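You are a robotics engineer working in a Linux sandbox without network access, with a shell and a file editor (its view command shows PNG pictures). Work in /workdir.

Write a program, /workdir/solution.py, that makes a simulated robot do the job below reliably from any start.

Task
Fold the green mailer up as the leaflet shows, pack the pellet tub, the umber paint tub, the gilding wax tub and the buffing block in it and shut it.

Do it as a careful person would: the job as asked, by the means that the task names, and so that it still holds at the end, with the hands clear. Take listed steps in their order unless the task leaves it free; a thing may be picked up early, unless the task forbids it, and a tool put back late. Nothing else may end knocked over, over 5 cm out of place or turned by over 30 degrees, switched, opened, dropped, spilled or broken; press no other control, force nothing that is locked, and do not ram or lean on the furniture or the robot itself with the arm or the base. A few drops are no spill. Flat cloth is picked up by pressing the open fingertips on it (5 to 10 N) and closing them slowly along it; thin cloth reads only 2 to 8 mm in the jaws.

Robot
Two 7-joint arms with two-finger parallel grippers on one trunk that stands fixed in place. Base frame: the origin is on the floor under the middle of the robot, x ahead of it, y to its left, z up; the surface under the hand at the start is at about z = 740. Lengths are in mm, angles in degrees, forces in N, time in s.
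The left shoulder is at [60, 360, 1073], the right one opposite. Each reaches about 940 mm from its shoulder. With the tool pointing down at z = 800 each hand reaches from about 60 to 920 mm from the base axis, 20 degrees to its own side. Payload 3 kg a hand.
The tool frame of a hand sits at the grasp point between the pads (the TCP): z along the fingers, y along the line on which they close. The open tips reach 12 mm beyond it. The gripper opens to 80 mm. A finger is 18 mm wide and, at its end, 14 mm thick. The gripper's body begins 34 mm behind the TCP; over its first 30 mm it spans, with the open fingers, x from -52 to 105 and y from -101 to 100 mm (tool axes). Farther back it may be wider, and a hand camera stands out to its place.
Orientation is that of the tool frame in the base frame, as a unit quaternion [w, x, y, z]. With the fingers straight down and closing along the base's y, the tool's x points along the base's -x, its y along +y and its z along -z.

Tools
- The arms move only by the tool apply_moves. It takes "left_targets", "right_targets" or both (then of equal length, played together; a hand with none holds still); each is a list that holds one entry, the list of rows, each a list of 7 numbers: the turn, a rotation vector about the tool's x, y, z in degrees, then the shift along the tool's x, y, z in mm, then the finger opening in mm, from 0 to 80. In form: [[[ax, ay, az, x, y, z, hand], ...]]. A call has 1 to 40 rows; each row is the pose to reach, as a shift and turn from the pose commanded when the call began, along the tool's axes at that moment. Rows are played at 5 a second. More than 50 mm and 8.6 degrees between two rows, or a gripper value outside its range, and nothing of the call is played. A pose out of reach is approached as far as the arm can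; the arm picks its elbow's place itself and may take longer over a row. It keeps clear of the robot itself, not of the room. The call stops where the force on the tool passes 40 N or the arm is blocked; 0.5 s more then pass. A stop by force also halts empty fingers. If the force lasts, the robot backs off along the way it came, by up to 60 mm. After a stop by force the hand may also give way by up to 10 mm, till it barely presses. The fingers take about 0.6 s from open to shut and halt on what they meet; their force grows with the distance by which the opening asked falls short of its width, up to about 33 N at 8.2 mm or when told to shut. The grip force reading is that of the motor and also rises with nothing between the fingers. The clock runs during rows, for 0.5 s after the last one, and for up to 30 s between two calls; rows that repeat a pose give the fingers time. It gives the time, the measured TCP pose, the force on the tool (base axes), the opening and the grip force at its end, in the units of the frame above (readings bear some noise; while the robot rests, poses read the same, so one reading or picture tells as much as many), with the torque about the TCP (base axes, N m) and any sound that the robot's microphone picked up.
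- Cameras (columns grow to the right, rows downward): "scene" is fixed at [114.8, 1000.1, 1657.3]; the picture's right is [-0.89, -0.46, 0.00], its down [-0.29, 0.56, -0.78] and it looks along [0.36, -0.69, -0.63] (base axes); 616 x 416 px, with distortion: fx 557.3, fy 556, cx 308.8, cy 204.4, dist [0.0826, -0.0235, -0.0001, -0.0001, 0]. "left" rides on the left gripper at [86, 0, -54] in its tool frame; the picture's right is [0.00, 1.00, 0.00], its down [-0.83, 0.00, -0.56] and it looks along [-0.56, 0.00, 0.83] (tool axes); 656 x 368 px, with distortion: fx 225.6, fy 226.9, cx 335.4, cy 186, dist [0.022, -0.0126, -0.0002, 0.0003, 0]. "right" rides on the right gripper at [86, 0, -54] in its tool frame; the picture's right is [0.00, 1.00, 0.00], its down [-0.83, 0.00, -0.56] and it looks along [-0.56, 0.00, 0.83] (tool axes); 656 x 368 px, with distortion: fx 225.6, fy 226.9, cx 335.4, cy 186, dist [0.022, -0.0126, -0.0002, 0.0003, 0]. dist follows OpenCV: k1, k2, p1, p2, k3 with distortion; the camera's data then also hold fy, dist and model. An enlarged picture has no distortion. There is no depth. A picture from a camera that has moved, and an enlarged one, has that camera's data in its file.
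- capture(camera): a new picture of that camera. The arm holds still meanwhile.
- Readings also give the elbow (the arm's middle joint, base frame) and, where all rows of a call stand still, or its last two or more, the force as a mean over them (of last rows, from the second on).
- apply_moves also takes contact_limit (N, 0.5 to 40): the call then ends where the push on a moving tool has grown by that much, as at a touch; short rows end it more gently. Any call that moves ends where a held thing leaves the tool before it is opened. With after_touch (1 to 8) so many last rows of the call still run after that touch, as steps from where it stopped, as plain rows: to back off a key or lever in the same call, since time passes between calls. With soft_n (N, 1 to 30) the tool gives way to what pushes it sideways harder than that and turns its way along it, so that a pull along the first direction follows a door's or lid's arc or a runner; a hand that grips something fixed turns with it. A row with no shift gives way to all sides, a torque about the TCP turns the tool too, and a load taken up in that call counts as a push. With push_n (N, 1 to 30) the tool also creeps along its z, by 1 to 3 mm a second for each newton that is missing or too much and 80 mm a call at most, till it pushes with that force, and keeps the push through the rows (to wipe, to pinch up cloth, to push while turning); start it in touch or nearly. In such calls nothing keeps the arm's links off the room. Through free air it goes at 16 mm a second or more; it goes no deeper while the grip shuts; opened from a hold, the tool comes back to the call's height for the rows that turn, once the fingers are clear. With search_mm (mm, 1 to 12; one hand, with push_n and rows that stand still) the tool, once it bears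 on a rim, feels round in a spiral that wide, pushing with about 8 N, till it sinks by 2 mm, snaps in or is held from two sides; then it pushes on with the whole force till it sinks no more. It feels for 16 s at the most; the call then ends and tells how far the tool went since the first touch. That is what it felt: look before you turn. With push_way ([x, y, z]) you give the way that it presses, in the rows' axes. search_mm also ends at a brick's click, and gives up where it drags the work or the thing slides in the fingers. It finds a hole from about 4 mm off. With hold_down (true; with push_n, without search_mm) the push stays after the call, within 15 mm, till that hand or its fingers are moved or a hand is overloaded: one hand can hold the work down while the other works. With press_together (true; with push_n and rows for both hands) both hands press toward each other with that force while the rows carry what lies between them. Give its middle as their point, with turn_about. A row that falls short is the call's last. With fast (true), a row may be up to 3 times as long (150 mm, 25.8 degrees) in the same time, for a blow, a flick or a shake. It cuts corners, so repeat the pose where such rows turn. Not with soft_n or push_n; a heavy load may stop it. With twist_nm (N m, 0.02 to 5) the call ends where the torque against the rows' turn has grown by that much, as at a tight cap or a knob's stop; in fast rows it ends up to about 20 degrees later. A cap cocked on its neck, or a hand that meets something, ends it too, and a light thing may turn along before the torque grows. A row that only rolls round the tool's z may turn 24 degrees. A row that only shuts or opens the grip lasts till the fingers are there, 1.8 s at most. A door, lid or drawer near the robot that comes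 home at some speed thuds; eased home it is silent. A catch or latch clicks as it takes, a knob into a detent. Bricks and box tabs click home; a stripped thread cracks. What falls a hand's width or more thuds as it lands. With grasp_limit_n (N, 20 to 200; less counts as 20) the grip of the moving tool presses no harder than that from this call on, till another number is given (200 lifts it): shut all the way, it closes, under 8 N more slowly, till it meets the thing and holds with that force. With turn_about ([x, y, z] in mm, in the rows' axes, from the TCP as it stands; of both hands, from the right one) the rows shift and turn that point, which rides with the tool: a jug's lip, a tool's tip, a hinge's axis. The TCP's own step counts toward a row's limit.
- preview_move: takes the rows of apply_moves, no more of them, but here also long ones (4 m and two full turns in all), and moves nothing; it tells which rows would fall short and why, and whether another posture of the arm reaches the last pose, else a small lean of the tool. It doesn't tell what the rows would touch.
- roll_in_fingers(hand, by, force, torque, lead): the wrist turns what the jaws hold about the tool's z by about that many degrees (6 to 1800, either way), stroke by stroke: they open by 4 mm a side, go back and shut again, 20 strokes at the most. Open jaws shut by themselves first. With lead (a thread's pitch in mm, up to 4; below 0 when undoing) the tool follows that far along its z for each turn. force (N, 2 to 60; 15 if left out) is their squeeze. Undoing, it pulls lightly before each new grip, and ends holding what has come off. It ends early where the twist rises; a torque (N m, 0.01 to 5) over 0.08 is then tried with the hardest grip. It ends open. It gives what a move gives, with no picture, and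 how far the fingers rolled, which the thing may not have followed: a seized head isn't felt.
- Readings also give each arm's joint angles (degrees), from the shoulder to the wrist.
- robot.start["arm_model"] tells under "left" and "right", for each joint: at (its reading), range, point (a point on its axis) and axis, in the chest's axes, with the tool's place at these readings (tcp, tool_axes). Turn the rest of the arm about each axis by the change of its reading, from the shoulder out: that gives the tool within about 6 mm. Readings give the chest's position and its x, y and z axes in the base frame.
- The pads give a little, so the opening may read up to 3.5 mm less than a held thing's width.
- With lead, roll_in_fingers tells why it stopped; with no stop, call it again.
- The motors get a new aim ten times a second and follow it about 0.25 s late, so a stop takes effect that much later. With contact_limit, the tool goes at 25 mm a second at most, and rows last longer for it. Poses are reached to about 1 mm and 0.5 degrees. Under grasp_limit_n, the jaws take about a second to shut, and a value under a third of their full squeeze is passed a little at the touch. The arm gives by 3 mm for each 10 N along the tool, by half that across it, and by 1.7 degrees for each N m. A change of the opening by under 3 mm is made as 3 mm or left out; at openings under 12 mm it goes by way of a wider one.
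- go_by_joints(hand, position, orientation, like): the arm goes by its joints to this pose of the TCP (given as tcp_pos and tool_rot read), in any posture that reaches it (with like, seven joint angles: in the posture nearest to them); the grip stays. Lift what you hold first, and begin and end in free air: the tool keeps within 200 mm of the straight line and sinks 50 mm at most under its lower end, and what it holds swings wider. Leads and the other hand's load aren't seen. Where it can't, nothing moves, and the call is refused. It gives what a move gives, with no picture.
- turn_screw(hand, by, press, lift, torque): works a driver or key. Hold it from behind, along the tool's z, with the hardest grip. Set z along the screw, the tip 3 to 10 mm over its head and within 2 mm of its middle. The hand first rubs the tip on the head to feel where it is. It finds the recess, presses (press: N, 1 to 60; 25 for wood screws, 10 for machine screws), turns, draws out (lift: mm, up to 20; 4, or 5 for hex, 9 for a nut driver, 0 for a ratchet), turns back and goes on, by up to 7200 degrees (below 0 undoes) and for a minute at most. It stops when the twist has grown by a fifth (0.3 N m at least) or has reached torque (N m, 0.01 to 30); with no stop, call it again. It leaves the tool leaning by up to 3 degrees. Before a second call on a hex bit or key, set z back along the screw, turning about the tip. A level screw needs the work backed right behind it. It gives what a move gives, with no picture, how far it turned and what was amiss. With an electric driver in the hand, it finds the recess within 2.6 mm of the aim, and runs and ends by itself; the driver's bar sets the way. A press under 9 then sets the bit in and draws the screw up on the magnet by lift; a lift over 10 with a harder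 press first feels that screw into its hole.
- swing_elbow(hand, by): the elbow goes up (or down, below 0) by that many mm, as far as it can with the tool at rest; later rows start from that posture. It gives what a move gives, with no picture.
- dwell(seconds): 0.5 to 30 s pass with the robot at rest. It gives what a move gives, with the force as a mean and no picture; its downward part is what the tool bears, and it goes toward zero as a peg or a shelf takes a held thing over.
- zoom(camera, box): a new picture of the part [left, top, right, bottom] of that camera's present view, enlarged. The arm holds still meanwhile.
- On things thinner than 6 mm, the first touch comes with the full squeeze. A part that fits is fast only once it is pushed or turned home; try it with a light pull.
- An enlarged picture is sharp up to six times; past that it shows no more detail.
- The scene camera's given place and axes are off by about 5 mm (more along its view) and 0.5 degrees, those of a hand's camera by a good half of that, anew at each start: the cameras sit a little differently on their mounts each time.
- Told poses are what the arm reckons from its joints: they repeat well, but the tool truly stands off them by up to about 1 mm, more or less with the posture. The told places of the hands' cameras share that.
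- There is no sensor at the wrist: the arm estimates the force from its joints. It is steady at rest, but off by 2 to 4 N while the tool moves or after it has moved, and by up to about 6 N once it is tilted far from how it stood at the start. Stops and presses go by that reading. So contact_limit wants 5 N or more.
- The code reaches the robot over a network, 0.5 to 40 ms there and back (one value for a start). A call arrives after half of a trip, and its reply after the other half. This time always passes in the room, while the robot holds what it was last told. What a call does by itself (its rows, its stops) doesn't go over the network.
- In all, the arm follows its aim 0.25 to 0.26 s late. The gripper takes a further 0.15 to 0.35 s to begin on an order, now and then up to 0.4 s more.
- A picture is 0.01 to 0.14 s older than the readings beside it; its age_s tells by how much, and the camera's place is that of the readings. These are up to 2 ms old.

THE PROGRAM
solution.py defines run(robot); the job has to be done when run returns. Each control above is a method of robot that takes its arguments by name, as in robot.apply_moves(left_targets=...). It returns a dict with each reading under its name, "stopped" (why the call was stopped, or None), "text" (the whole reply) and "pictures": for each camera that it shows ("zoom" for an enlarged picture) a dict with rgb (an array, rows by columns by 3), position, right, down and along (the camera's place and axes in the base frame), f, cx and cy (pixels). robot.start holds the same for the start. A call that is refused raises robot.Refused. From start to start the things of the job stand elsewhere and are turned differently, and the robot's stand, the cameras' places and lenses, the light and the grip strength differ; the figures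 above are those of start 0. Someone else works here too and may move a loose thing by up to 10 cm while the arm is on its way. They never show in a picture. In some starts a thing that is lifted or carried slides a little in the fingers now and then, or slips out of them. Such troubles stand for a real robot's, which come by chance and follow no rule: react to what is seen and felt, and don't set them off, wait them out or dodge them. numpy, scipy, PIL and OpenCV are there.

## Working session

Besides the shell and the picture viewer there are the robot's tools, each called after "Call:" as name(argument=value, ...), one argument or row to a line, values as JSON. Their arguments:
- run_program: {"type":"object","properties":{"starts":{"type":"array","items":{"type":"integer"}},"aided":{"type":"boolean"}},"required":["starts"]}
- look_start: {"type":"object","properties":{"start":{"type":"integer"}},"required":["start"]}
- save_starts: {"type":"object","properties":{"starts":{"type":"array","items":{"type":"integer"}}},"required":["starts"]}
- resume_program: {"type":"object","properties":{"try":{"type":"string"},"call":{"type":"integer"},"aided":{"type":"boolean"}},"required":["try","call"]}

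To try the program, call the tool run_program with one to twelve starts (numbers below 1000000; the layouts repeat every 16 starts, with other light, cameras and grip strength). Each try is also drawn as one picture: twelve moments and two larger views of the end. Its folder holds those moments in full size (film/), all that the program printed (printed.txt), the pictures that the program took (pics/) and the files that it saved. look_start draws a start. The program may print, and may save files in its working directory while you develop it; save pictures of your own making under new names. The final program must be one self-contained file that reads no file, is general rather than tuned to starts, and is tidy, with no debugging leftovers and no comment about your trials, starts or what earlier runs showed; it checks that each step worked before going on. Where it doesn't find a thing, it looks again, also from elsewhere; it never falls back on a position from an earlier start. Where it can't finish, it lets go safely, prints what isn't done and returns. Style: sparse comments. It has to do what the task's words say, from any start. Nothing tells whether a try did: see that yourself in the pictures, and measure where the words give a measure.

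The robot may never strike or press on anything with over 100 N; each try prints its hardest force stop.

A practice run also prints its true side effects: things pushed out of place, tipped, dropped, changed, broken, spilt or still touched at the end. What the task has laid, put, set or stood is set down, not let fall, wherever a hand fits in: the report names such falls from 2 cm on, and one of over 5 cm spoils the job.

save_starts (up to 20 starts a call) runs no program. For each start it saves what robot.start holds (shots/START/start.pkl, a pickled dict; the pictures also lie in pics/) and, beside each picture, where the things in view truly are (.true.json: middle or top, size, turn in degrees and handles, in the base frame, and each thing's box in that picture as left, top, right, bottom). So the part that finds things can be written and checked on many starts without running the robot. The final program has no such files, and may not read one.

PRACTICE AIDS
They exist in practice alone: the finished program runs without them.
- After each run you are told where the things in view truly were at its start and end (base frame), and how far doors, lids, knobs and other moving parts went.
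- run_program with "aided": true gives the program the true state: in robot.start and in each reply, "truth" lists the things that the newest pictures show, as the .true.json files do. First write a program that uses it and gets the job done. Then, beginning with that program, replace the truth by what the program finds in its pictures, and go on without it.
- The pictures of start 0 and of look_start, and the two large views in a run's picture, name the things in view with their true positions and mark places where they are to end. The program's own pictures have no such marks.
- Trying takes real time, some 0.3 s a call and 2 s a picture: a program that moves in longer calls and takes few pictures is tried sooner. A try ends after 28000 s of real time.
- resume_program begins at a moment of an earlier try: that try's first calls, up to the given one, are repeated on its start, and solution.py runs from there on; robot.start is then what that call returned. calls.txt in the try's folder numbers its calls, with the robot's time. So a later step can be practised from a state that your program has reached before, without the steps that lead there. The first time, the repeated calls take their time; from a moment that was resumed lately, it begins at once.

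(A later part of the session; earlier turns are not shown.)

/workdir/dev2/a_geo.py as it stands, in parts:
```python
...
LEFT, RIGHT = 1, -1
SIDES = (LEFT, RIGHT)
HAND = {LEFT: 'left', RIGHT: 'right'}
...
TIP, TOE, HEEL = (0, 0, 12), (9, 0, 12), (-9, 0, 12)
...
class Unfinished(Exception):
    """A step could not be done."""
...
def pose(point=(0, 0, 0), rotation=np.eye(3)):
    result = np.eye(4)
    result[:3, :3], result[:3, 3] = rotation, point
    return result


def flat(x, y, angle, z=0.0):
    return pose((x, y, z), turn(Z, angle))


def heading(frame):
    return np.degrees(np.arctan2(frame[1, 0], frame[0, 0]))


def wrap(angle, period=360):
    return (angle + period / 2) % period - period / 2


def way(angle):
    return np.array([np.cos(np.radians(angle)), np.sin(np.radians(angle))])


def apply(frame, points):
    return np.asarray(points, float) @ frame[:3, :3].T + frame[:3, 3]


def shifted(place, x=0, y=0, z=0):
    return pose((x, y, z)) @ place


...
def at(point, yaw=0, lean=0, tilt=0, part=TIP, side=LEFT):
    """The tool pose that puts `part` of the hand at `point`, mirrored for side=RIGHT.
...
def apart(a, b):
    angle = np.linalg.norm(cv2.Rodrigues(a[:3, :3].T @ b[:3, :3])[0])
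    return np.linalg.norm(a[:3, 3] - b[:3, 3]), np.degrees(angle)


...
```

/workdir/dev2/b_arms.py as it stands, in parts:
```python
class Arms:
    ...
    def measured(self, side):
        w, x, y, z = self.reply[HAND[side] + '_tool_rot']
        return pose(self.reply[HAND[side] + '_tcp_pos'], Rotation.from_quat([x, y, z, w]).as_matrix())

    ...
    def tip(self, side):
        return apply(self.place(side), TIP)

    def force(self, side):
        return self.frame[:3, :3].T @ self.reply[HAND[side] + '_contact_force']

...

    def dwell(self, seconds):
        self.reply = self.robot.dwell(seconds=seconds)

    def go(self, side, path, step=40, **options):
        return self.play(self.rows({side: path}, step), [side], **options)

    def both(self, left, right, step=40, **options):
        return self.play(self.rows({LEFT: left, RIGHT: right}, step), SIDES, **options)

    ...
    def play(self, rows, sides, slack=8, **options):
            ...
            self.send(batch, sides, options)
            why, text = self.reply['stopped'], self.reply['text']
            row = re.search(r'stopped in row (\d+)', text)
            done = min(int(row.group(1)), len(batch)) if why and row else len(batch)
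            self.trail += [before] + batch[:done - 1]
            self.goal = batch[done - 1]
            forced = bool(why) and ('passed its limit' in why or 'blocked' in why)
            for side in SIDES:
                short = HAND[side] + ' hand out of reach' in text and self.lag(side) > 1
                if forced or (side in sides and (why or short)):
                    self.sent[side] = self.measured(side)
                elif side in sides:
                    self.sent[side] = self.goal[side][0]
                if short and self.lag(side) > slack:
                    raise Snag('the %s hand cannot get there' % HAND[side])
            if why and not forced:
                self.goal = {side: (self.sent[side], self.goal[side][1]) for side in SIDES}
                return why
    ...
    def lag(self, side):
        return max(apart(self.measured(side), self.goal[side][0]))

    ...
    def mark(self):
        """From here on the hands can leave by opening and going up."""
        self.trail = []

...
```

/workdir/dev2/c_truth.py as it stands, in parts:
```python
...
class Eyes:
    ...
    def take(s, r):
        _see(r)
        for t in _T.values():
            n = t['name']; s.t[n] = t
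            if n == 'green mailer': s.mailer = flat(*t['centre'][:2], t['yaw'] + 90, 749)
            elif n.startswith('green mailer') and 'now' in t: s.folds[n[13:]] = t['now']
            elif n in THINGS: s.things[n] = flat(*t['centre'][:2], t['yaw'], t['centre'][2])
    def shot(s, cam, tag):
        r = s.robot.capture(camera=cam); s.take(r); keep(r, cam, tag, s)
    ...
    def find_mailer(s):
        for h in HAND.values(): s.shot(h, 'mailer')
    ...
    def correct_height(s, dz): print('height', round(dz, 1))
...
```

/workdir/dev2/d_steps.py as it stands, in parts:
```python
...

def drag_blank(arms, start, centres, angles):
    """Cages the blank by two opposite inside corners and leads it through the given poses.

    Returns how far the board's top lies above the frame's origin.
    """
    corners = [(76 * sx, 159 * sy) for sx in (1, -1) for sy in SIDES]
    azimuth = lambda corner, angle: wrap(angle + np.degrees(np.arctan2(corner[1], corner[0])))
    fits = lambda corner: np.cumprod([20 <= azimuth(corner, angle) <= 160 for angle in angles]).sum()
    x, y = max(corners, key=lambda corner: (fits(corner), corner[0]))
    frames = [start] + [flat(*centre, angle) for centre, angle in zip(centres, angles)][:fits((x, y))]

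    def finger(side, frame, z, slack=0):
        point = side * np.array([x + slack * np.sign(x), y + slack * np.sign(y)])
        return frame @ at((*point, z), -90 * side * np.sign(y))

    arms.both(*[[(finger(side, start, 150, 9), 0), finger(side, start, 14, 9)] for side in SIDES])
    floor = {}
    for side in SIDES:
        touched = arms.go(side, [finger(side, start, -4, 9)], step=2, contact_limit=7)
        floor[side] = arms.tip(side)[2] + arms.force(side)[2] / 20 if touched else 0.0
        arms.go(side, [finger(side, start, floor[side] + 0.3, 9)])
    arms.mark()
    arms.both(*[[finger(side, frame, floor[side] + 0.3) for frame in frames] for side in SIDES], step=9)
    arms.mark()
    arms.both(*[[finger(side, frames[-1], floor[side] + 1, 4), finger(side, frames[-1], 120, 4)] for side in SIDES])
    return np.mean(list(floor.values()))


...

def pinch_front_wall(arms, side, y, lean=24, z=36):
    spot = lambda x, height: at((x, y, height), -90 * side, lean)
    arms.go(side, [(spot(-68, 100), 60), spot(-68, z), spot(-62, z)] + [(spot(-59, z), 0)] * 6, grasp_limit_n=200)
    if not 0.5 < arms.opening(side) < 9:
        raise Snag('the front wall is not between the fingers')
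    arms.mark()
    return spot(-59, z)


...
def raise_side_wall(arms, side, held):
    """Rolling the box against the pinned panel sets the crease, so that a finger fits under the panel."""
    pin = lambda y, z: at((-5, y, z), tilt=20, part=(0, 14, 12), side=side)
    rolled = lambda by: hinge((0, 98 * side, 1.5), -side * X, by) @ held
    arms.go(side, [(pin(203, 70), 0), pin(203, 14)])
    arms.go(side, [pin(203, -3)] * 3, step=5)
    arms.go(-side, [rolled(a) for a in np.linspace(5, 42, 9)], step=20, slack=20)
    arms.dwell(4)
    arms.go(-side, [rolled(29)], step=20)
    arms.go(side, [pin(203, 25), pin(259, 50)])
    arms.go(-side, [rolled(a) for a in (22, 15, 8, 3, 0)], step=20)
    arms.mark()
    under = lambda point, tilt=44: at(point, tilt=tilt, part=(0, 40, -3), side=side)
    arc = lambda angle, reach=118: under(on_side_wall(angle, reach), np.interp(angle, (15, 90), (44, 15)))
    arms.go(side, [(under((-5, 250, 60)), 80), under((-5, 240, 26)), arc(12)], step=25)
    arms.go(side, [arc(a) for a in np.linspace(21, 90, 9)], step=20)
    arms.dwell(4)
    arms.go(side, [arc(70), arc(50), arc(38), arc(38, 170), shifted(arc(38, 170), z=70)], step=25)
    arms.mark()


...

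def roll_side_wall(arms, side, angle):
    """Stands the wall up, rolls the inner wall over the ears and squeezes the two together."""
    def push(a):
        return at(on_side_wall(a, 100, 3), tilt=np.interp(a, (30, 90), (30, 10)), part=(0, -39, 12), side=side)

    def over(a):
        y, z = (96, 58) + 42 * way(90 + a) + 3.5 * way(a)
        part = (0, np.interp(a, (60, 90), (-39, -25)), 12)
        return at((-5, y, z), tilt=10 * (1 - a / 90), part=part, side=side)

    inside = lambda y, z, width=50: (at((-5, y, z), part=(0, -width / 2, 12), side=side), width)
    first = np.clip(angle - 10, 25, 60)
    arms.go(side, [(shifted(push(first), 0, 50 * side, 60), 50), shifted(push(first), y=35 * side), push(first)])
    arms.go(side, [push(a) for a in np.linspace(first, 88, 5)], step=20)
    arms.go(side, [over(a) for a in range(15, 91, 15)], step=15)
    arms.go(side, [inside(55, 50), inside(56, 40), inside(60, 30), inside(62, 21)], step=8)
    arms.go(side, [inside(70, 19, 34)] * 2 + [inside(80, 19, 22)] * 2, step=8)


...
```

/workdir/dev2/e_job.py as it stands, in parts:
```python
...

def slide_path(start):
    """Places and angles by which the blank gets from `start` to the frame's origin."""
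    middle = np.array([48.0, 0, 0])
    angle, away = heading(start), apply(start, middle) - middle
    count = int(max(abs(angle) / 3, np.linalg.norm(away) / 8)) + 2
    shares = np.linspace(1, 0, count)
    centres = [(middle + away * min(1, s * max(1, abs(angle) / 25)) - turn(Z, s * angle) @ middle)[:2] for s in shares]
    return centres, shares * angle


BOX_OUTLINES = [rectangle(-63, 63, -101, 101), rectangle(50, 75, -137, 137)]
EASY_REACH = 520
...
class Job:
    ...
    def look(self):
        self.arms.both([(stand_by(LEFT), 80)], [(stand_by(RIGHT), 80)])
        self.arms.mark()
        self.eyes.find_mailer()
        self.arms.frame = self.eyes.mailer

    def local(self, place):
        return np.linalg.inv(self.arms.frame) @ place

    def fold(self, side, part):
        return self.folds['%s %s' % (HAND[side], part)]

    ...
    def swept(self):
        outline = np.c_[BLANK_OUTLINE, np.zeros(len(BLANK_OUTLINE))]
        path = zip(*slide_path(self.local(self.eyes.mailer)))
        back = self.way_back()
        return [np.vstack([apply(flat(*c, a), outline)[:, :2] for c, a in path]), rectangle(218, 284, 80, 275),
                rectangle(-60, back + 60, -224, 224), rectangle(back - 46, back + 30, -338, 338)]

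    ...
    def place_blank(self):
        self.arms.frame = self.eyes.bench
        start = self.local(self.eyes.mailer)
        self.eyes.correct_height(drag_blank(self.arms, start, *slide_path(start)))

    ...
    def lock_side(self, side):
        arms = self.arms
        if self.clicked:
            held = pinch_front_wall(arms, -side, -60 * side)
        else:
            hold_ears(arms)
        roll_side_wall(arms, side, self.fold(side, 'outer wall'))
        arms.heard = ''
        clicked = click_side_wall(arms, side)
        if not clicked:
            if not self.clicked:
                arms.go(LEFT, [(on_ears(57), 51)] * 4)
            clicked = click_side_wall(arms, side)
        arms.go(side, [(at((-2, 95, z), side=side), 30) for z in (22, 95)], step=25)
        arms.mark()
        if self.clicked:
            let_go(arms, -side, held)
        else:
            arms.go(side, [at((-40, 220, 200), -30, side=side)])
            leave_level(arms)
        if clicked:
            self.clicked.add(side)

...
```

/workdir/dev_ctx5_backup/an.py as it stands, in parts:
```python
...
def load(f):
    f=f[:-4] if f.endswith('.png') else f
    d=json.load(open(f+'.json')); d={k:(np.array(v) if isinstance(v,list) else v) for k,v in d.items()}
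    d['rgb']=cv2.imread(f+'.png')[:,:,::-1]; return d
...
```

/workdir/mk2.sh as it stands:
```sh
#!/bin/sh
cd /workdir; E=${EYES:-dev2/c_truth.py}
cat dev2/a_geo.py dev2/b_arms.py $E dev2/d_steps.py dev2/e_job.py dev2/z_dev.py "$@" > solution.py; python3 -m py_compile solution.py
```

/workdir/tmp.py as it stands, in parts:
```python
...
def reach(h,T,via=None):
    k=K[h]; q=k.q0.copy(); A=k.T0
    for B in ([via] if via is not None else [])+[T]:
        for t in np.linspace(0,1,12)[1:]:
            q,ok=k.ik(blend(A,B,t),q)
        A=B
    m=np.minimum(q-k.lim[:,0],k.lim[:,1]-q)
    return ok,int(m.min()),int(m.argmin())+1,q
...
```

```bash
cd /workdir && python3 -c "
import pickle,numpy as np,cv2
D=pickle.load(open('runs/065_start9/data.pkl','rb'))
print(len(D)); print([(i,d['call'],d['cam'][0],d['tag']) for i,d in enumerate(D)])
T=D[40]['truth']
for n,t in T.items():
  if 'mailer' in n: print(t)
print([n for n in T if 'mailer' not in n])
print({k:v for k,v in D[40]['pic'].items() if k!='rgb'})
ims=[cv2.imdecode(d['pic']['rgb'],1)[:,:,::-1] for d in D if d['tag']=='mailer']
print(len(ims))
sel=[0,1,4,5,6,7,12,13,16,17,20,21]
cv2.imwrite('pics/m1.png',np.vstack([np.hstack([ims[i] for i in sel[k:k+2]]) for k in range(0,12,2)]))
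" | cut -c1-2500
```

```text
62
[(0, 2, 'l', 'survey'), (1, 3, 'r', 'survey'), (2, 5, 'l', 'survey'), (3, 6, 'r', 'survey'), (4, 8, 'l', 'survey'), (5, 9, 'r', 'survey'), (6, 11, 'l', 'things'), (7, 13, 'r', 'things'), (8, 15, 'l', 'hover'), (9, 25, 'l', 'things'), (10, 27, 'r', 'hover'), (11, 37, 'r', 'things'), (12, 39, 'l', 'mailer'), (13, 40, 'r', 'mailer'), (14, 49, 'l', 'mailer'), (15, 50, 'r', 'mailer'), (16, 61, 'l', 'mailer'), (17, 62, 'r', 'mailer'), (18, 83, 'l', 'mailer'), (19, 84, 'r', 'mailer'), (20, 90, 'l', 'mailer'), (21, 91, 'r', 'mailer'), (22, 104, 'l', 'mailer'), (23, 105, 'r', 'mailer'), (24, 118, 'l', 'mailer'), (25, 119, 'r', 'mailer'), (26, 135, 'l', 'mailer'), (27, 136, 'r', 'mailer'), (28, 152, 'l', 'mailer'), (29, 153, 'r', 'mailer'), (30, 169, 'l', 'mailer'), (31, 170, 'r', 'mailer'), (32, 186, 'l', 'mailer'), (33, 187, 'r', 'mailer'), (34, 189, 'l', 'things'), (35, 191, 'r', 'things'), (36, 193, 'l', 'mailer'), (37, 194, 'r', 'mailer'), (38, 196, 'l', 'hover'), (39, 207, 'l', 'packed'), (40, 209, 'l', 'mailer'), (41, 210, 'r', 'mailer'), (42, 212, 'r', 'hover'), (43, 223, 'r', 'packed'), (44, 225, 'l', 'mailer'), (45, 226, 'r', 'mailer'), (46, 228, 'r', 'hover'), (47, 237, 'r', 'packed'), (48, 239, 'l', 'mailer'), (49, 240, 'r', 'mailer'), (50, 242, 'r', 'hover'), (51, 251, 'r', 'packed'), (52, 253, 'l', 'mailer'), (53, 254, 'r', 'mailer'), (54, 263, 'l', 'mailer'), (55, 264, 'r', 'mailer'), (56, 273, 'l', 'mailer'), (57, 274, 'r', 'mailer'), (58, 292, 'l', 'mailer'), (59, 293, 'r', 'mailer'), (60, 306, 'l', 'mailer'), (61, 307, 'r', 'mailer')]
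{'name': 'green mailer', 'centre': [542.0, 163.0, 750.0], 'size': [196.0, 118.0, 3.0], 'yaw': -89.0, 'tilt': 0, 'foot_top_z': [749.0, 752.0]}
{'name': 'green mailer inside', 'top': [546.0, 163.0, 752.0], 'size': [152.0, 91.0], 'yaw': -89.0}
{'name': 'green mailer left outer wall', 'centre': [541.0, 261.0, 780.0], 'moves': 'turns', 'axis': [1.0, 0.01, 0.0], 'pivot': [541.0, 261.0, 750.0], 'now': 89.6, 'shut_open': [90.0, 0.0]}
{'name': 'green mailer left front ear', 'centre': [508.0, 257.0, 778.0], 'handles': [[529.0, 258.0, 775.0]], 'moves': 'turns', 'axis': [0.01, 0.0, -1.0], 'pivot': [482.0, 257.0, 780.0], 'now': 89.5, 'shut_open': [90.0, 0.0]}
{'name': 'green mailer left wall top', 'centre': [541.0, 258.0, 809.0], 'moves': 'turns', 'axis': [1.0, 0.01, 0.0], 'pivot': [541.0, 261.0, 808.0], 'now': 82.6, 'shut_open': [90.0, 0.0]}
{'name': 'green mailer left inner wall', 'centre': [541.0, 254.0, 781.0], 'handles': [[541.0, 254.0, 760.0]], 'moves': 'turns', 'axis': [1.0, 0.01, 0.0], 'pivot': [541.0, 255.0, 809.0], 'now': 96.6, 'shut_open': [90.0, 0.0]}
{'name': 'green mailer front wall', 'centre': [483.0, 162.0, 779.0], 'moves': 'turns', 'axis': [-0.01, 1.0, 0.0], 'pivot': [483.0, 162.0, 750.0], 'now': 89.7, 'shut_open': [90.0, 0.0]}
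{'name': 'green mailer left back ear', 'centre': [574.0, 258.0, 779.0], 'handles': [[554.0, 258.0, 775.0]], 'moves': 'turns', 'axis': [0.01, 0.0, 1.0], 'pivot': [601.0, 258.0, 780.0], 'now': 89.5, 'shut_open': [90.0, 0.0]}
{'name': 'green mailer right inner wall', 'centre': [543.0, 71.0, 781.0], 'handles': [[543.0, 72.0, 760.0]], 'moves': 'turns', 'axis': [-1.0, -0.01, 0.0], 'pivot': [543.0, 71.0, 809.0], 'now': 95.8, 'shut_open': [90.0, 0.0]}
{'name': 'green mailer back wall', 'centre': [602.0, 163.0, 780.0], 'moves': 'turns', 'axis': [0.01, -1.0, 0.0], 'pivot': [601.0, 163.0, 750.0], 'now': 89.3, 'shut_open': [90.0, 0.0]}
{'name': 'green mailer right wall top', 'centre': [543.0, 67.0, 809.0], 'moves': 'turns', 'axis': [-1.0, -0.01, 0.0], 'pivot': [543.0, 64.0, 808.0], 'now': 83.4, 'shut_open': [90.0, 0.0]}
{'name': 'green mailer right outer wall', 'centre': [543.0, 64.0, 780.0], 'moves': 'turns', 'axis': [-1.0, -0.01, 0.0], 'pivot': [543.0, 64.0, 750.0], 'now': 89.5, 'shut_open': [90.0, 0.0]}
{'name': 'green mailer right front ear', 'centre': [510.0, 67.0, 778.0], 'handles': [[531.0, 67.0, 775.0]], 'moves': 'turns', 'axis': [-0.01, 0.0, 1.0], 'pivot': [484.0, 67.0, 780.0], 'now': 89.5, 'shut_open': [90.0, 0.0]}
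{'name': 'green mailer right back ear', 'centre': [575.0, 67.0, 779.0], 'handles': [[554.0, 67.0, 775.0]], 'moves': 'turns', 'axis': [-0.01, 0.0, -1.0], 'pivot': [601.0, 68.0, 780.0], 'now': 89.5, 'shut_open': [90.0, 0.0]}
{'name': 'green mailer left lid wing', 'centre': [602.0, 272.0, 867.0], 'handles': [[602.0, 291.0, 880.0]], 'moves': 'turns', 'axis': [0.01, 0.0, 1.0], 'pivot': [602.0, 250.0, 864.0], 'now': -1.0, 'shut_open': [90.0, 0.0]}
{'name': 'green mailer right lid wing', 'centre': [603.0, 55.0, 867.0], 'handles': [[604.0, 35.0, 880.0]], 'moves': 'turns', 'axis': [-0.01, 0.0, -1.0], 'pivot': [604.0, 76.0, 864.0], 'now': 0.8, 'shut_open': [90.0, 0.0]}
{'name': 'green mailer lid', 'centre': [603.0, 163.0, 866.0], 'moves': 'turns', 'axis': [0.01, -1.0, 0.0], 'pivot': [602.0, 163.0, 808.0], 'now': -0.1, 'shut_open': [90.0, 0.0]}
{'name': 'green mailer tuck flap', 'centre': [604.0, 163.0, 949.0], 'handles': [[605.0, 163.0, 966.0]], 'moves': 'turns', 'axis': [0.01, -1.0, 0.0], 'pivot': [604.0, 163.0, 923.0], 'now': -0.6, 'shut_open': [90.0, 0.0]}
['pellet tub', 'umber paint tub', 'gilding wax tub', 'buffing block', 'packing board']
{'position': array([ 474.8,  428.4, 1144.4]), 'right': array([0.9998, 0.0189, 0.0055]), 'down': array([ 0.0125, -0.8259,  0.5638]), 'along': array([ 0.0152, -0.5636, -0.8259]), 'f': 225.6, 'cx': 335.4, 'cy': 186.0, 'fy': 226.9, 'dist': array([ 0.022 , -0.0126, -0.0002,  0.0003,  0.    ]), 'model': 'radial', 'age_s': 0.022}
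40
```

View /workdir/pics/m1.png

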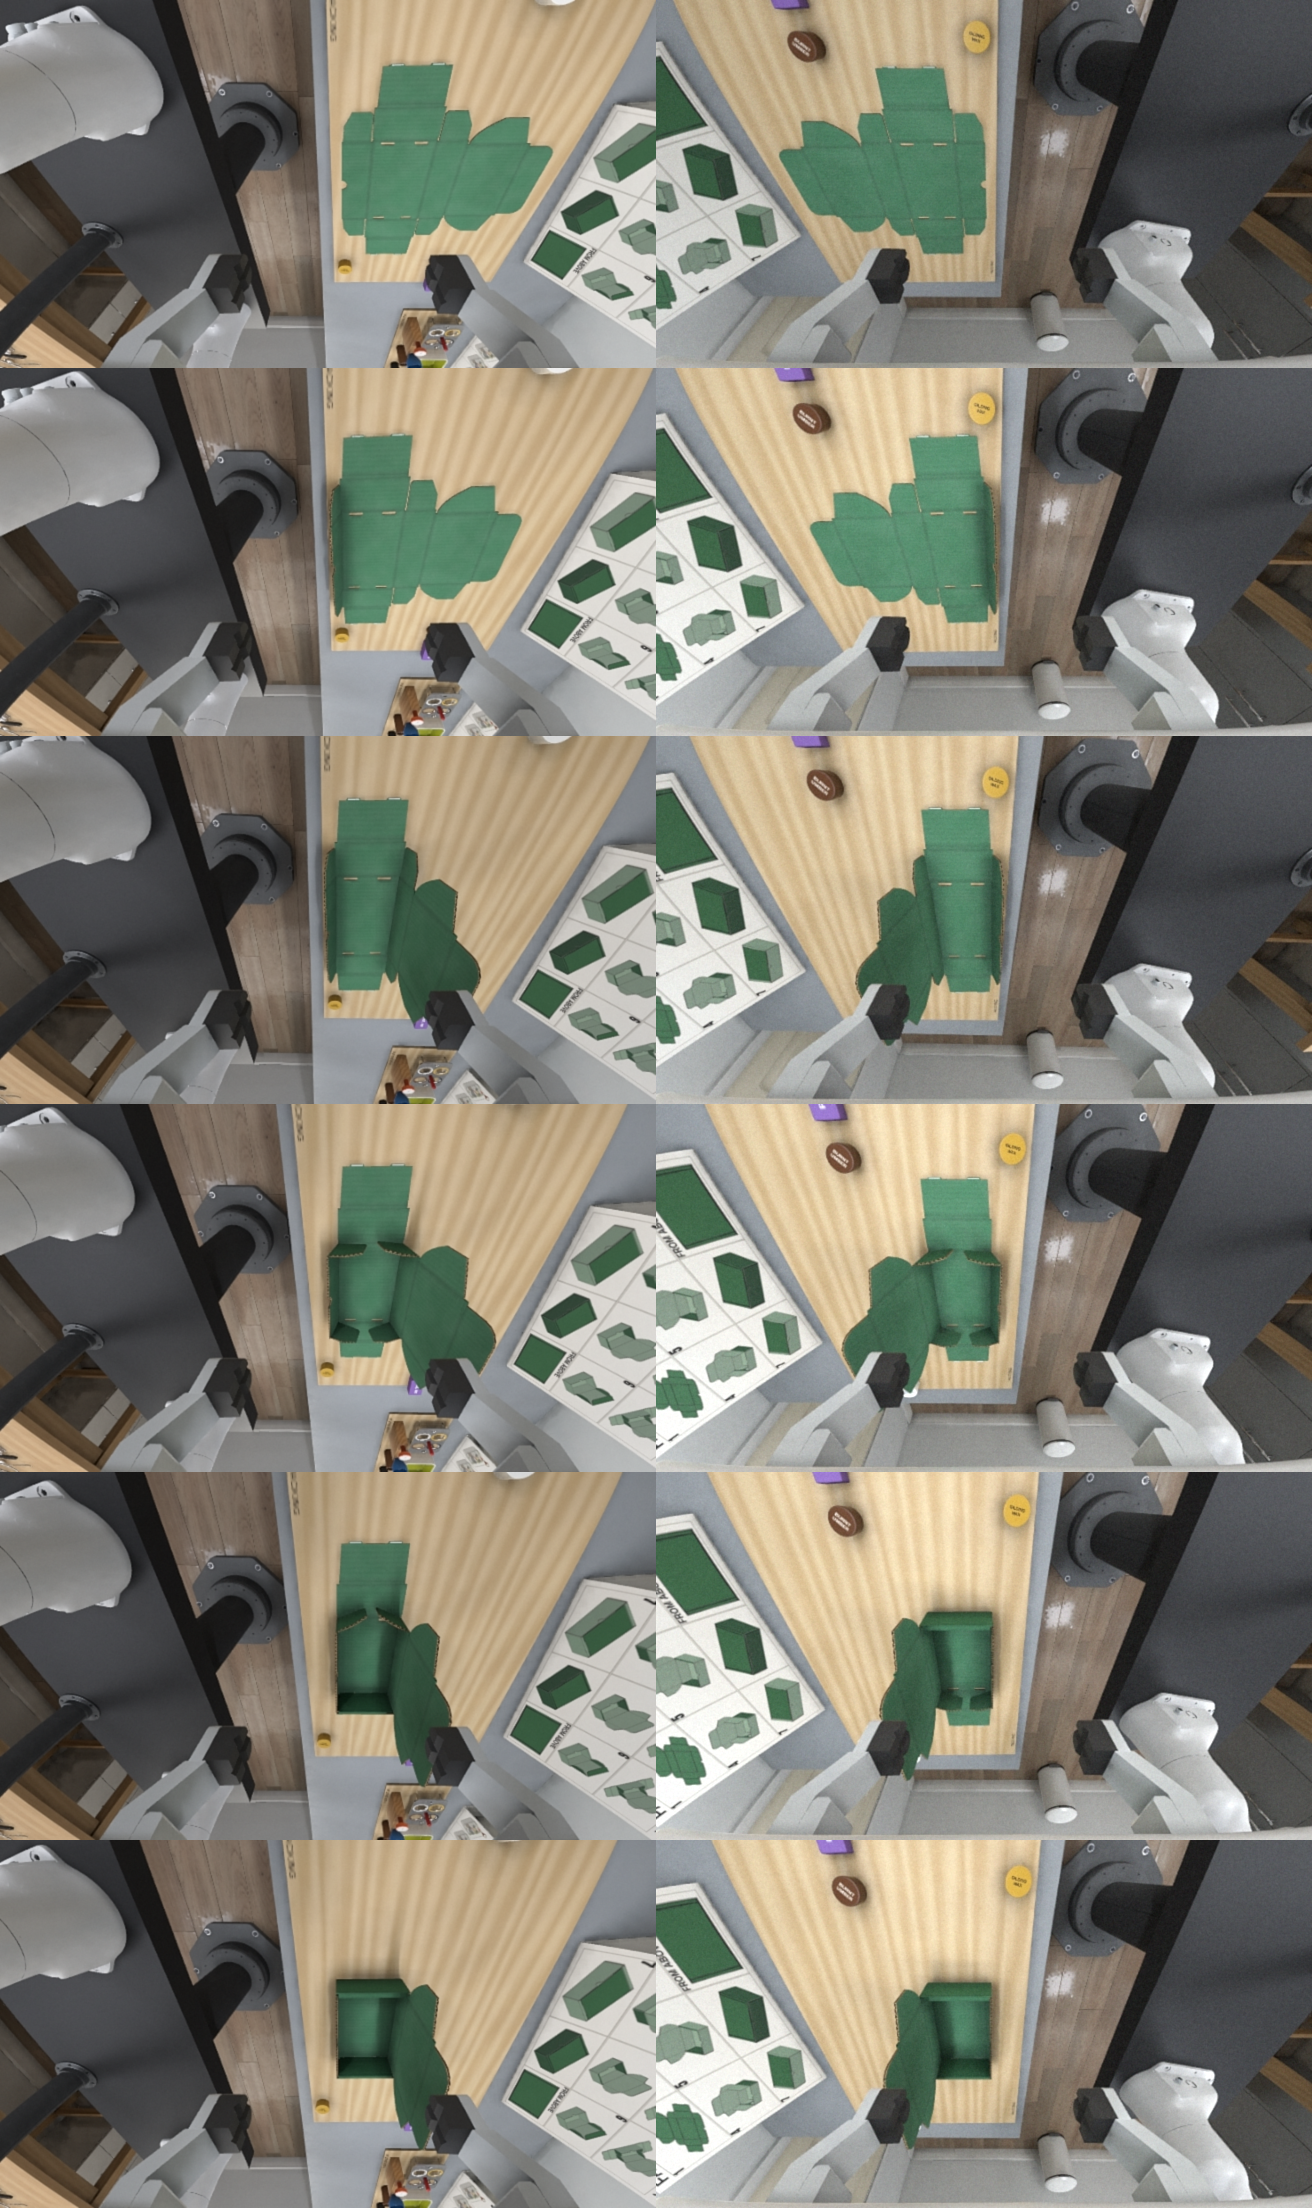

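```bash
cd /workdir && python3 - <<'E'
import re
def sub(f,a,b,n=1):
    s=open(f).read(); assert s.count(a)>=1,(f,a); open(f,'w').write(s.replace(a,b) if n==0 else s.replace(a,b,n))
B='dev2/b_arms.py'
sub(B,"""            row = re.search(r'stopped in row (\\d+)', text)
            done = min(int(row.group(1)), len(batch)) if why and row else len(batch)
""","""            done = min([len(batch), *map(int, re.findall(r'(?:stopped in|out of reach:) row (\\d+)', text))])
""")
sub(B,"""                short = HAND[side] + ' hand out of reach' in text and self.lag(side) > 1
""","""                short = HAND[side] + ' hand out of reach' in text and self.lag(side) > 2
""")
sub(B,"""    def dwell(self, seconds):""","""    def reaches(self, side, place):
        \"\"\"Whether the hand can stand upright at that place and be lifted from there.\"\"\"
        return 315 < np.linalg.norm((self.frame @ place)[:2, 3] - (60, 360 * side)) < 778

    def settle(self):
        \"\"\"In free air a hand stands where it was sent, whatever stops have done to its aim.\"\"\"
        for side in SIDES:
            if max(apart(self.sent[side], self.measured(side)) / np.array([1.6, 0.9])) > 1:
                self.sent[side] = self.measured(side)

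    def dwell(self, seconds):""")
D='dev2/d_steps.py'
s=open(D).read()
i,j=s.index('def drag_blank'),s.index('def pinch_front_wall')
s=s[:i]+'''def drag_blank(arms, frames):
    """Cages the blank by two opposite inside corners and leads it through as many of the poses as it can.

    Returns how far the board's top lies above the frame's origin.
    """
    def finger(side, corner, frame, z, slack=0):
        return frame @ at((*side * (corner + slack * np.sign(corner)), z), -90 * side * np.sign(corner[1]))

    def usable(corner, frame):
        azimuth = wrap(heading(frame) + np.degrees(np.arctan2(corner[1], corner[0])))
        return 20 <= azimuth <= 160 and all(arms.reaches(side, finger(side, corner, frame, 0, 5)) for side in SIDES)

    corners = np.array([(76 * sx, 159 * sy) for sx in (1, -1) for sy in SIDES])
    counts = [np.cumprod([usable(corner, frame) for frame in frames]).sum() for corner in corners]
    if max(counts) < 2:
        raise Unfinished('the blank lies out of reach')
    corner, frames = corners[np.argmax(counts)], frames[:max(counts)]
    first = lambda side, z: finger(side, corner, frames[0], z, 9)
    last = lambda side, z: finger(side, corner, frames[-1], z, 4)
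    arms.both(*[[(first(side, 150), 0), first(side, 14)] for side in SIDES])
    floor = {}
    for side in SIDES:
        touched = arms.go(side, [first(side, -4)], step=2, contact_limit=7)
        floor[side] = arms.tip(side)[2] + arms.force(side)[2] / 20 if touched else 0.0
        arms.go(side, [first(side, floor[side] + 0.3)])
    arms.mark()
    arms.both(*[[finger(side, corner, frame, floor[side] + 0.3) for frame in frames] for side in SIDES], step=9)
    arms.mark()
    arms.both(*[[last(side, floor[side] + 1), last(side, 120)] for side in SIDES])
    return np.mean(list(floor.values()))


def raise_front_wall(arms):
    """The wall overhangs the table's edge, so a finger gets under it."""
    hold = lambda z, x=26: at((x, 20, z), 180, 20, part=TOE)
    push = lambda x, z, lean: at((x, -25, z), 0, lean, part=HEEL)
    arc = lambda angle: push(*((-59, 1.5) + 48 * way(180 - angle) + 1.5 * way(270 - angle)), min(29 + angle / 3, 40))
    arms.both([(at((20, 60, 150), -130), 80), hold(20)], [(at((-126, -170, 200)), 0)])
    arms.go(LEFT, [hold(2), hold(-4.5, 24), hold(-4.5, 24)], step=3)
    arms.mark()
    arms.go(RIGHT, [push(-126, 70, 20), push(-126, 10, 20)])
    arms.go(RIGHT, [push(-126, -22, 20), push(-109, -22, 20)], step=8)
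    arms.go(RIGHT, [push(-109, -10, 25), push(-107, 0, 29), push(-106, 8, 32), arc(20)], step=2.5)
    arms.go(RIGHT, [arc(a) for a in (*range(30, 131, 10), 131, 131)], step=8)
    arms.dwell(8)
    arms.go(RIGHT, [arc(100), arc(70), push(-105, 55, 35), push(-110, 110, 15)], step=25)
    arms.mark()
    arms.both([shifted(hold(130), 34)], [at((-110, -150, 200))])


'''+s[j:]
s=s.replace("def roll_side_wall(arms, side, angle):","def roll_side_wall(arms, side):").replace("    first = np.clip(angle - 10, 25, 60)\n","")
s=s.replace("[(shifted(push(first), 0, 50 * side, 60), 50), shifted(push(first), y=35 * side), push(first)]","[(shifted(push(34), 0, 50 * side, 60), 50), shifted(push(34), y=35 * side), push(34)]").replace("np.linspace(first, 88, 5)","np.linspace(34, 88, 5)")
s=s.replace("np.linspace(5, 42, 9)], step=20, slack=20)","np.linspace(5, 42 if side == RIGHT else 39, 9)], step=20, slack=20)")
open(D,'w').write(s)
J='dev2/e_job.py'
s=open(J).read()
i,j=s.index('def slide_path'),s.index('BOX_OUTLINES =')
s=s[:i]+'''def slide_path(start, bench):
    """The poses by which the blank gets from `start` to the origin; a big turn is made within easy reach."""
    middle = pose((48, 0, 0))
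    legs = [np.append((start @ middle)[:2, 3], heading(start)), np.array([48.0, 0, 0])]
    if abs(legs[0][2]) > 25:
        pivot = np.clip(bench[0, 3] + legs[0][0], 490, 580) - bench[0, 3]
        legs[1:1] = [np.array([pivot, 0, angle]) for angle in (legs[0][2], np.sign(legs[0][2]) * 15)]
    steps = [np.linspace(a, b, int(np.abs((b - a) / (8, 8, 3)).max()) + 1, endpoint=False) for a, b in zip(legs, legs[1:])]
    return [flat(*step) @ np.linalg.inv(middle) for step in (*np.vstack(steps), legs[-1])]


'''+s[j:]
s=s.replace("""        path = zip(*slide_path(self.local(self.eyes.mailer)))
""","""        path = slide_path(self.local(self.eyes.mailer), self.eyes.bench)
""").replace("[apply(flat(*c, a), outline)[:, :2] for c, a in path]","[apply(frame, outline)[:, :2] for frame in path]")
s=s.replace("""        start = self.local(self.eyes.mailer)
        self.eyes.correct_height(drag_blank(self.arms, start, *slide_path(start)))""","""        self.eyes.correct_height(drag_blank(self.arms, slide_path(self.local(self.eyes.mailer), self.eyes.bench)))""")
s=s.replace("roll_side_wall(arms, side, self.fold(side, 'outer wall'))","roll_side_wall(arms, side)")
s=s.replace("""        self.arms.mark()
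        self.eyes.find_mailer()""","""        self.arms.settle()
        self.arms.mark()
        self.eyes.find_mailer()""")
open(J,'w').write(s)
T='dev2/c_truth.py'
sub(T,"    def shot(s,","""        now = {t['name'][13:]: apply(np.linalg.inv(s.mailer), t['pivot']) for t in r.get('truth') or [] if 'pivot' in t and 'mailer' in t['name']}
        ang = lambda z, d: np.degrees(np.arctan2(z - 1.5, d))
        for side in SIDES:
            h = HAND[side]
            for c in (' wall top', ' inner wall'):
                if h + c in now and h + ' outer wall' not in now: p = now[h + c]; s.folds[h + ' outer wall'] = ang(p[2], side * p[1] - 98)
            if h + ' front ear' in now and 'front wall' not in now: p = now[h + ' front ear']; s.folds['front wall'] = ang(p[2], -p[0] - 59)
        if 'lid' in now and 'back wall' not in now: p = now['lid']; s.folds['back wall'] = ang(p[2], p[0] - 59)
    def shot(s,""")
sub(T,"""        for t in _T.values():
""","""        for t in (r.get('truth') or []) if s.t else _T.values():
""")
E
./mk2.sh
```

```text
(no output)
```

```bash
cd /workdir && python3 - <<'E'
T='dev2/c_truth.py'
s=open(T).read()
s=s.replace("for t in (r.get('truth') or []) if s.t else _T.values():","for t in _T.values():")
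s=s.replace("    def shot(s,","""        for n, v in s.folds.items():
            if 'green mailer ' + n in _T: _T['green mailer ' + n] = dict(_T['green mailer ' + n], now=float(v))
    def shot(s,""")
open(T,'w').write(s)
E
./mk2.sh
```

```text
(no output)
```

Call:
run_program(
  starts=[6,5,1],
  aided=true,
)

```text
start 6: the program ran to its end; ended at 671 s after 318 calls; force stops 1, the hardest at 40 N; side effects: none; picture: runs/067_start6/film.png
truly, at the start (base frame, mm): green mailer middle [439.0, -25.0, 750.0], turned -90.0 degrees; pellet tub middle [563.0, 235.0, 764.0], turned -109.0 degrees; green mailer inside top [443.0, -25.0, 752.0], turned -90.0 degrees; umber paint tub middle [391.0, -387.0, 759.0], turned -177.0 degrees; gilding wax tub middle [611.0, -311.0, 760.0], turned -109.0 degrees; buffing block middle [538.0, -353.0, 760.0], turned -58.0 degrees; green mailer left outer wall middle [439.0, 103.0, 750.0], turned to 0.0 degrees (shut 90.0, open 0.0); green mailer left back ear middle [525.0, 96.0, 750.0], turned to 0.0 degrees (shut 90.0, open 0.0); green mailer left wall top middle [439.0, 135.0, 750.0], turned to -0.0 degrees (shut 90.0, open 0.0); green mailer left inner wall middle [439.0, 167.0, 750.0], turned to -0.0 degrees (shut 90.0, open 0.0); green mailer back wall middle [527.0, -25.0, 750.0], turned to -0.0 degrees (shut 90.0, open 0.0); packing board middle [530.0, -25.0, 744.0], turned -90.0 degrees; green mailer left front ear middle [352.0, 96.0, 750.0], turned to -0.0 degrees (shut 90.0, open 0.0); green mailer left lid wing middle [614.0, 83.0, 750.0], turned to 0.0 degrees (shut 90.0, open 0.0); dial thermometer middle [588.0, -555.0, 801.0], turned -90.0 degrees; green mailer front wall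 middle [351.0, -25.0, 750.0], turned to 0.0 degrees (shut 90.0, open 0.0)
truly, at the end (base frame, mm): green mailer left wall top middle [535.0, 73.0, 809.0], turned to 85.1 degrees (shut 90.0, open 0.0); green mailer right wall top middle [534.0, -117.0, 809.0], turned to 81.3 degrees (shut 90.0, open 0.0); green mailer left lid wing middle [535.0, 63.0, 785.0], turned to 96.1 degrees (shut 90.0, open 0.0); green mailer right lid wing middle [534.0, -108.0, 785.0], turned to 93.2 degrees (shut 90.0, open 0.0); green mailer left outer wall middle [535.0, 77.0, 780.0], turned to 89.5 degrees (shut 90.0, open 0.0); green mailer right outer wall middle [534.0, -120.0, 780.0], turned to 89.6 degrees (shut 90.0, open 0.0); green mailer left inner wall middle [535.0, 70.0, 781.0], turned to 94.1 degrees (shut 90.0, open 0.0); green mailer right inner wall middle [534.0, -113.0, 781.0], turned to 98.0 degrees (shut 90.0, open 0.0); green mailer lid middle [535.0, -22.0, 806.0], turned to 91.1 degrees (shut 90.0, open 0.0); green mailer front wall middle [475.0, -21.0, 779.0], turned to 89.2 degrees (shut 90.0, open 0.0); green mailer tuck flap middle [478.0, -21.0, 778.0], turned to 88.5 degrees (shut 90.0, open 0.0); green mailer back wall middle [593.0, -22.0, 780.0], turned to 91.2 degrees (shut 90.0, open 0.0); packing board middle [530.0, -25.0, 744.0], turned -90.0 degrees
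truly, parts that move: green mailer left outer wall turns from 90 (shut) to 0 (open) degrees: 0 at the start, 0 to 90.4 on the way, 89.5 at the end; green mailer left back ear turns from 90 (shut) to 0 (open) degrees: 0 at the start, -1.3 to 139.6 on the way, 89.5 at the end; green mailer left wall top turns from 90 (shut) to 0 (open) degrees: -0 at the start, -0 to 99.2 on the way, 85.1 at the end; green mailer left inner wall turns from 90 (shut) to 0 (open) degrees: -0 at the start, -0 to 106.4 on the way, 94.1 at the end; green mailer back wall turns from 90 (shut) to 0 (open) degrees: -0 at the start, -0.2 to 91.3 on the way, 91.2 at the end; green mailer left front ear turns from 90 (shut) to 0 (open) degrees: -0 at the start, -0 to 138.1 on the way, 89.5 at the end; green mailer left lid wing turns from 90 (shut) to 0 (open) degrees: 0 at the start, 0 to 163.3 on the way, 96.1 at the end; green mailer front wall turns from 90 (shut) to 0 (open) degrees: 0 at the start, 0 to 128.4 on the way, 89.2 at the end
height 0.3
packing the buffing block: the buffing block is not between the fingers
DONE

start 5: the program ran to its end; ended at 405 s after 161 calls; force stops 11, the hardest at 52 N; side effects: none; picture: runs/067_start5/film.png
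truly, at the start (base frame, mm): green mailer middle [683.0, -24.0, 750.0], turned 37.0 degrees; pellet tub middle [664.0, 293.0, 764.0], turned -177.0 degrees; green mailer inside top [681.0, -20.0, 752.0], turned 37.0 degrees; umber paint tub middle [743.0, -279.0, 762.0], turned -91.0 degrees; gilding wax tub middle [693.0, -345.0, 756.0], turned 87.0 degrees; buffing block middle [565.0, -351.0, 756.0], turned 172.0 degrees; green mailer tuck flap middle [528.0, 182.0, 750.0], turned to -0.0 degrees (shut 90.0, open 0.0); green mailer lid middle [578.0, 116.0, 750.0], turned to 0.0 degrees (shut 90.0, open 0.0); green mailer right lid wing middle [664.0, 182.0, 750.0], turned to 0.0 degrees (shut 90.0, open 0.0); dial thermometer middle [738.0, -505.0, 801.0], turned -90.0 degrees; green mailer back wall middle [630.0, 47.0, 750.0], turned to -0.0 degrees (shut 90.0, open 0.0); green mailer left lid wing middle [491.0, 51.0, 750.0], turned to 0.0 degrees (shut 90.0, open 0.0); green mailer right back ear middle [727.0, 118.0, 750.0], turned to 0.0 degrees (shut 90.0, open 0.0); green mailer left front ear middle [639.0, -166.0, 750.0], turned to -0.0 degrees (shut 90.0, open 0.0); packing board middle [687.0, 20.0, 744.0], turned -89.0 degrees; green mailer left inner wall middle [530.0, -139.0, 750.0], turned to -0.0 degrees (shut 90.0, open 0.0)
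truly, at the end (base frame, mm): green mailer middle [528.0, 13.0, 750.0], turned -91.0 degrees; pellet tub middle [664.0, 293.0, 764.0], turned -177.0 degrees; green mailer inside top [532.0, 13.0, 752.0], turned -91.0 degrees; umber paint tub middle [743.0, -279.0, 762.0], turned -91.0 degrees; gilding wax tub middle [693.0, -346.0, 756.0], turned 86.0 degrees; buffing block middle [565.0, -352.0, 756.0], turned 173.0 degrees; green mailer right lid wing middle [615.0, -97.0, 864.0], turned to 0.7 degrees (shut 90.0, open 0.0); green mailer left lid wing middle [616.0, 120.0, 864.0], turned to 0.9 degrees (shut 90.0, open 0.0); green mailer right inner wall middle [527.0, -104.0, 819.0], turned to 67.0 degrees (shut 90.0, open 0.0); green mailer tuck flap middle [636.0, 12.0, 943.0], turned to 0.0 degrees (shut 90.0, open 0.0); green mailer right wall top middle [527.0, -125.0, 797.0], turned to 25.5 degrees (shut 90.0, open 0.0); green mailer left front ear middle [486.0, 119.0, 783.0], turned to 65.6 degrees (shut 90.0, open 0.0); green mailer right front ear middle [486.0, -87.0, 784.0], turned to 79.1 degrees (shut 90.0, open 0.0); green mailer lid middle [615.0, 12.0, 862.0], turned to -0.3 degrees (shut 90.0, open 0.0); green mailer right outer wall middle [527.0, -105.0, 772.0], turned to 48.7 degrees (shut 90.0, open 0.0); green mailer right back ear middle [568.0, -89.0, 784.0], turned to 75.5 degrees (shut 90.0, open 0.0)
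truly, parts that move: green mailer tuck flap turns from 90 (shut) to 0 (open) degrees: -0 at the start, -0 to -0 on the way, 0 at the end; green mailer lid turns from 90 (shut) to 0 (open) degrees: 0 at the start, -0.3 to 11 on the way, -0.3 at the end; green mailer right lid wing turns from 90 (shut) to 0 (open) degrees: 0 at the start, 0 to 0.7 on the way, 0.7 at the end; green mailer back wall turns from 90 (shut) to 0 (open) degrees: -0 at the start, -0.4 to 85.8 on the way, 75.6 at the end; green mailer left lid wing turns from 90 (shut) to 0 (open) degrees: 0 at the start, 0 to 0.9 on the way, 0.9 at the end; green mailer right back ear turns from 90 (shut) to 0 (open) degrees: 0 at the start, -2.6 to 137.1 on the way, 75.5 at the end; green mailer left front ear turns from 90 (shut) to 0 (open) degrees: -0 at the start, -0 to 138.1 on the way, 65.6 at the end; green mailer left inner wall turns from 90 (shut) to 0 (open) degrees: -0 at the start, -0 to 0.1 on the way, 0.1 at the end
height 0.5
height 0.0
folding the left ears: the left hand cannot get there
locking the right wall: stopped in row 7 (right hand): the force on the tool passed its limit at 43 N (the readings are from after the stop); the commanded pose is now the measured one
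locking the right wall: stopped in row 5 (right hand): the force on the tool passed its limit at 48 N (the readings are from after the stop); the commanded pose is now the measured one
locking the right wall: stopped in row 5 (right hand): the force on the tool passed its limit at 46 N (the readings are from after the stop); the commanded pose is now the measured one
Not done: locking the right wall at call 161

start 1: the program ran to its end; ended at 678 s after 318 calls; force stops 0; side effects: none; picture: runs/067_start1/film.png
truly, at the start (base frame, mm): green mailer middle [489.0, 192.0, 750.0], turned -91.0 degrees; pellet tub middle [633.0, 459.0, 764.0], turned -80.0 degrees; green mailer inside top [493.0, 192.0, 752.0], turned -91.0 degrees; umber paint tub middle [396.0, -13.0, 762.0], turned -24.0 degrees; gilding wax tub middle [609.0, -58.0, 760.0], turned 69.0 degrees; buffing block middle [613.0, -133.0, 760.0], turned -61.0 degrees; green mailer left outer wall middle [490.0, 320.0, 750.0], turned to 0.0 degrees (shut 90.0, open 0.0); green mailer left wall top middle [491.0, 352.0, 750.0], turned to -0.0 degrees (shut 90.0, open 0.0); green mailer left back ear middle [577.0, 312.0, 750.0], turned to 0.0 degrees (shut 90.0, open 0.0); green mailer left inner wall middle [491.0, 384.0, 750.0], turned to -0.0 degrees (shut 90.0, open 0.0); dial thermometer middle [638.0, -355.0, 801.0], turned -90.0 degrees; green mailer left front ear middle [404.0, 315.0, 750.0], turned to -0.0 degrees (shut 90.0, open 0.0); green mailer back wall middle [577.0, 191.0, 750.0], turned to -0.0 degrees (shut 90.0, open 0.0); green mailer left lid wing middle [666.0, 298.0, 750.0], turned to 0.0 degrees (shut 90.0, open 0.0); packing board middle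 [580.0, 191.0, 744.0], turned -91.0 degrees; green mailer front wall middle [401.0, 194.0, 750.0], turned to 0.0 degrees (shut 90.0, open 0.0)
truly, at the end (base frame, mm): green mailer middle [532.0, 198.0, 750.0], turned -91.0 degrees; pellet tub middle [563.0, 242.0, 767.0], turned -83.0 degrees; green mailer inside top [536.0, 198.0, 752.0], turned -91.0 degrees; umber paint tub middle [564.0, 197.0, 765.0], turned -22.0 degrees; gilding wax tub middle [504.0, 238.0, 763.0], turned 23.0 degrees; buffing block middle [519.0, 159.0, 763.0], turned -1.0 degrees; green mailer tuck flap middle [572.0, 198.0, 935.0], turned to 63.0 degrees (shut 90.0, open 0.0); green mailer right lid wing middle [571.0, 112.0, 868.0], turned to 94.5 degrees (shut 90.0, open 0.0); green mailer left lid wing middle [573.0, 282.0, 868.0], turned to 96.4 degrees (shut 90.0, open 0.0); green mailer right wall top middle [530.0, 103.0, 809.0], turned to 80.8 degrees (shut 90.0, open 0.0); green mailer left wall top middle [533.0, 293.0, 808.0], turned to 93.1 degrees (shut 90.0, open 0.0); green mailer lid middle [593.0, 197.0, 866.0], turned to -1.3 degrees (shut 90.0, open 0.0); green mailer right outer wall middle [530.0, 100.0, 780.0], turned to 89.6 degrees (shut 90.0, open 0.0); green mailer right inner wall middle [530.0, 107.0, 781.0], turned to 98.4 degrees (shut 90.0, open 0.0); green mailer left outer wall middle [533.0, 297.0, 780.0], turned to 89.5 degrees (shut 90.0, open 0.0); green mailer left inner wall middle [533.0, 290.0, 780.0], turned to 86.2 degrees (shut 90.0, open 0.0)
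truly, parts that move: green mailer left outer wall turns from 90 (shut) to 0 (open) degrees: 0 at the start, -0.4 to 90.4 on the way, 89.5 at the end; green mailer left wall top turns from 90 (shut) to 0 (open) degrees: -0 at the start, -0 to 99.3 on the way, 93.1 at the end; green mailer left back ear turns from 90 (shut) to 0 (open) degrees: 0 at the start, -1.3 to 139.1 on the way, 89.5 at the end; green mailer left inner wall turns from 90 (shut) to 0 (open) degrees: -0 at the start, -0 to 103.3 on the way, 86.2 at the end; green mailer left front ear turns from 90 (shut) to 0 (open) degrees: -0 at the start, -0 to 138.8 on the way, 89.5 at the end; green mailer back wall turns from 90 (shut) to 0 (open) degrees: -0 at the start, -0.4 to 90 on the way, 89.5 at the end; green mailer left lid wing turns from 90 (shut) to 0 (open) degrees: 0 at the start, 0 to 164.4 on the way, 96.4 at the end; green mailer front wall turns from 90 (shut) to 0 (open) degrees: 0 at the start, 0 to 128.9 on the way, 90 at the end
height -0.0
folding the tuck flap: the right hand cannot get there
folding the tuck flap: the right hand cannot get there
folding the tuck flap: the right hand cannot get there
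Not done: folding the tuck flap at call 318
```

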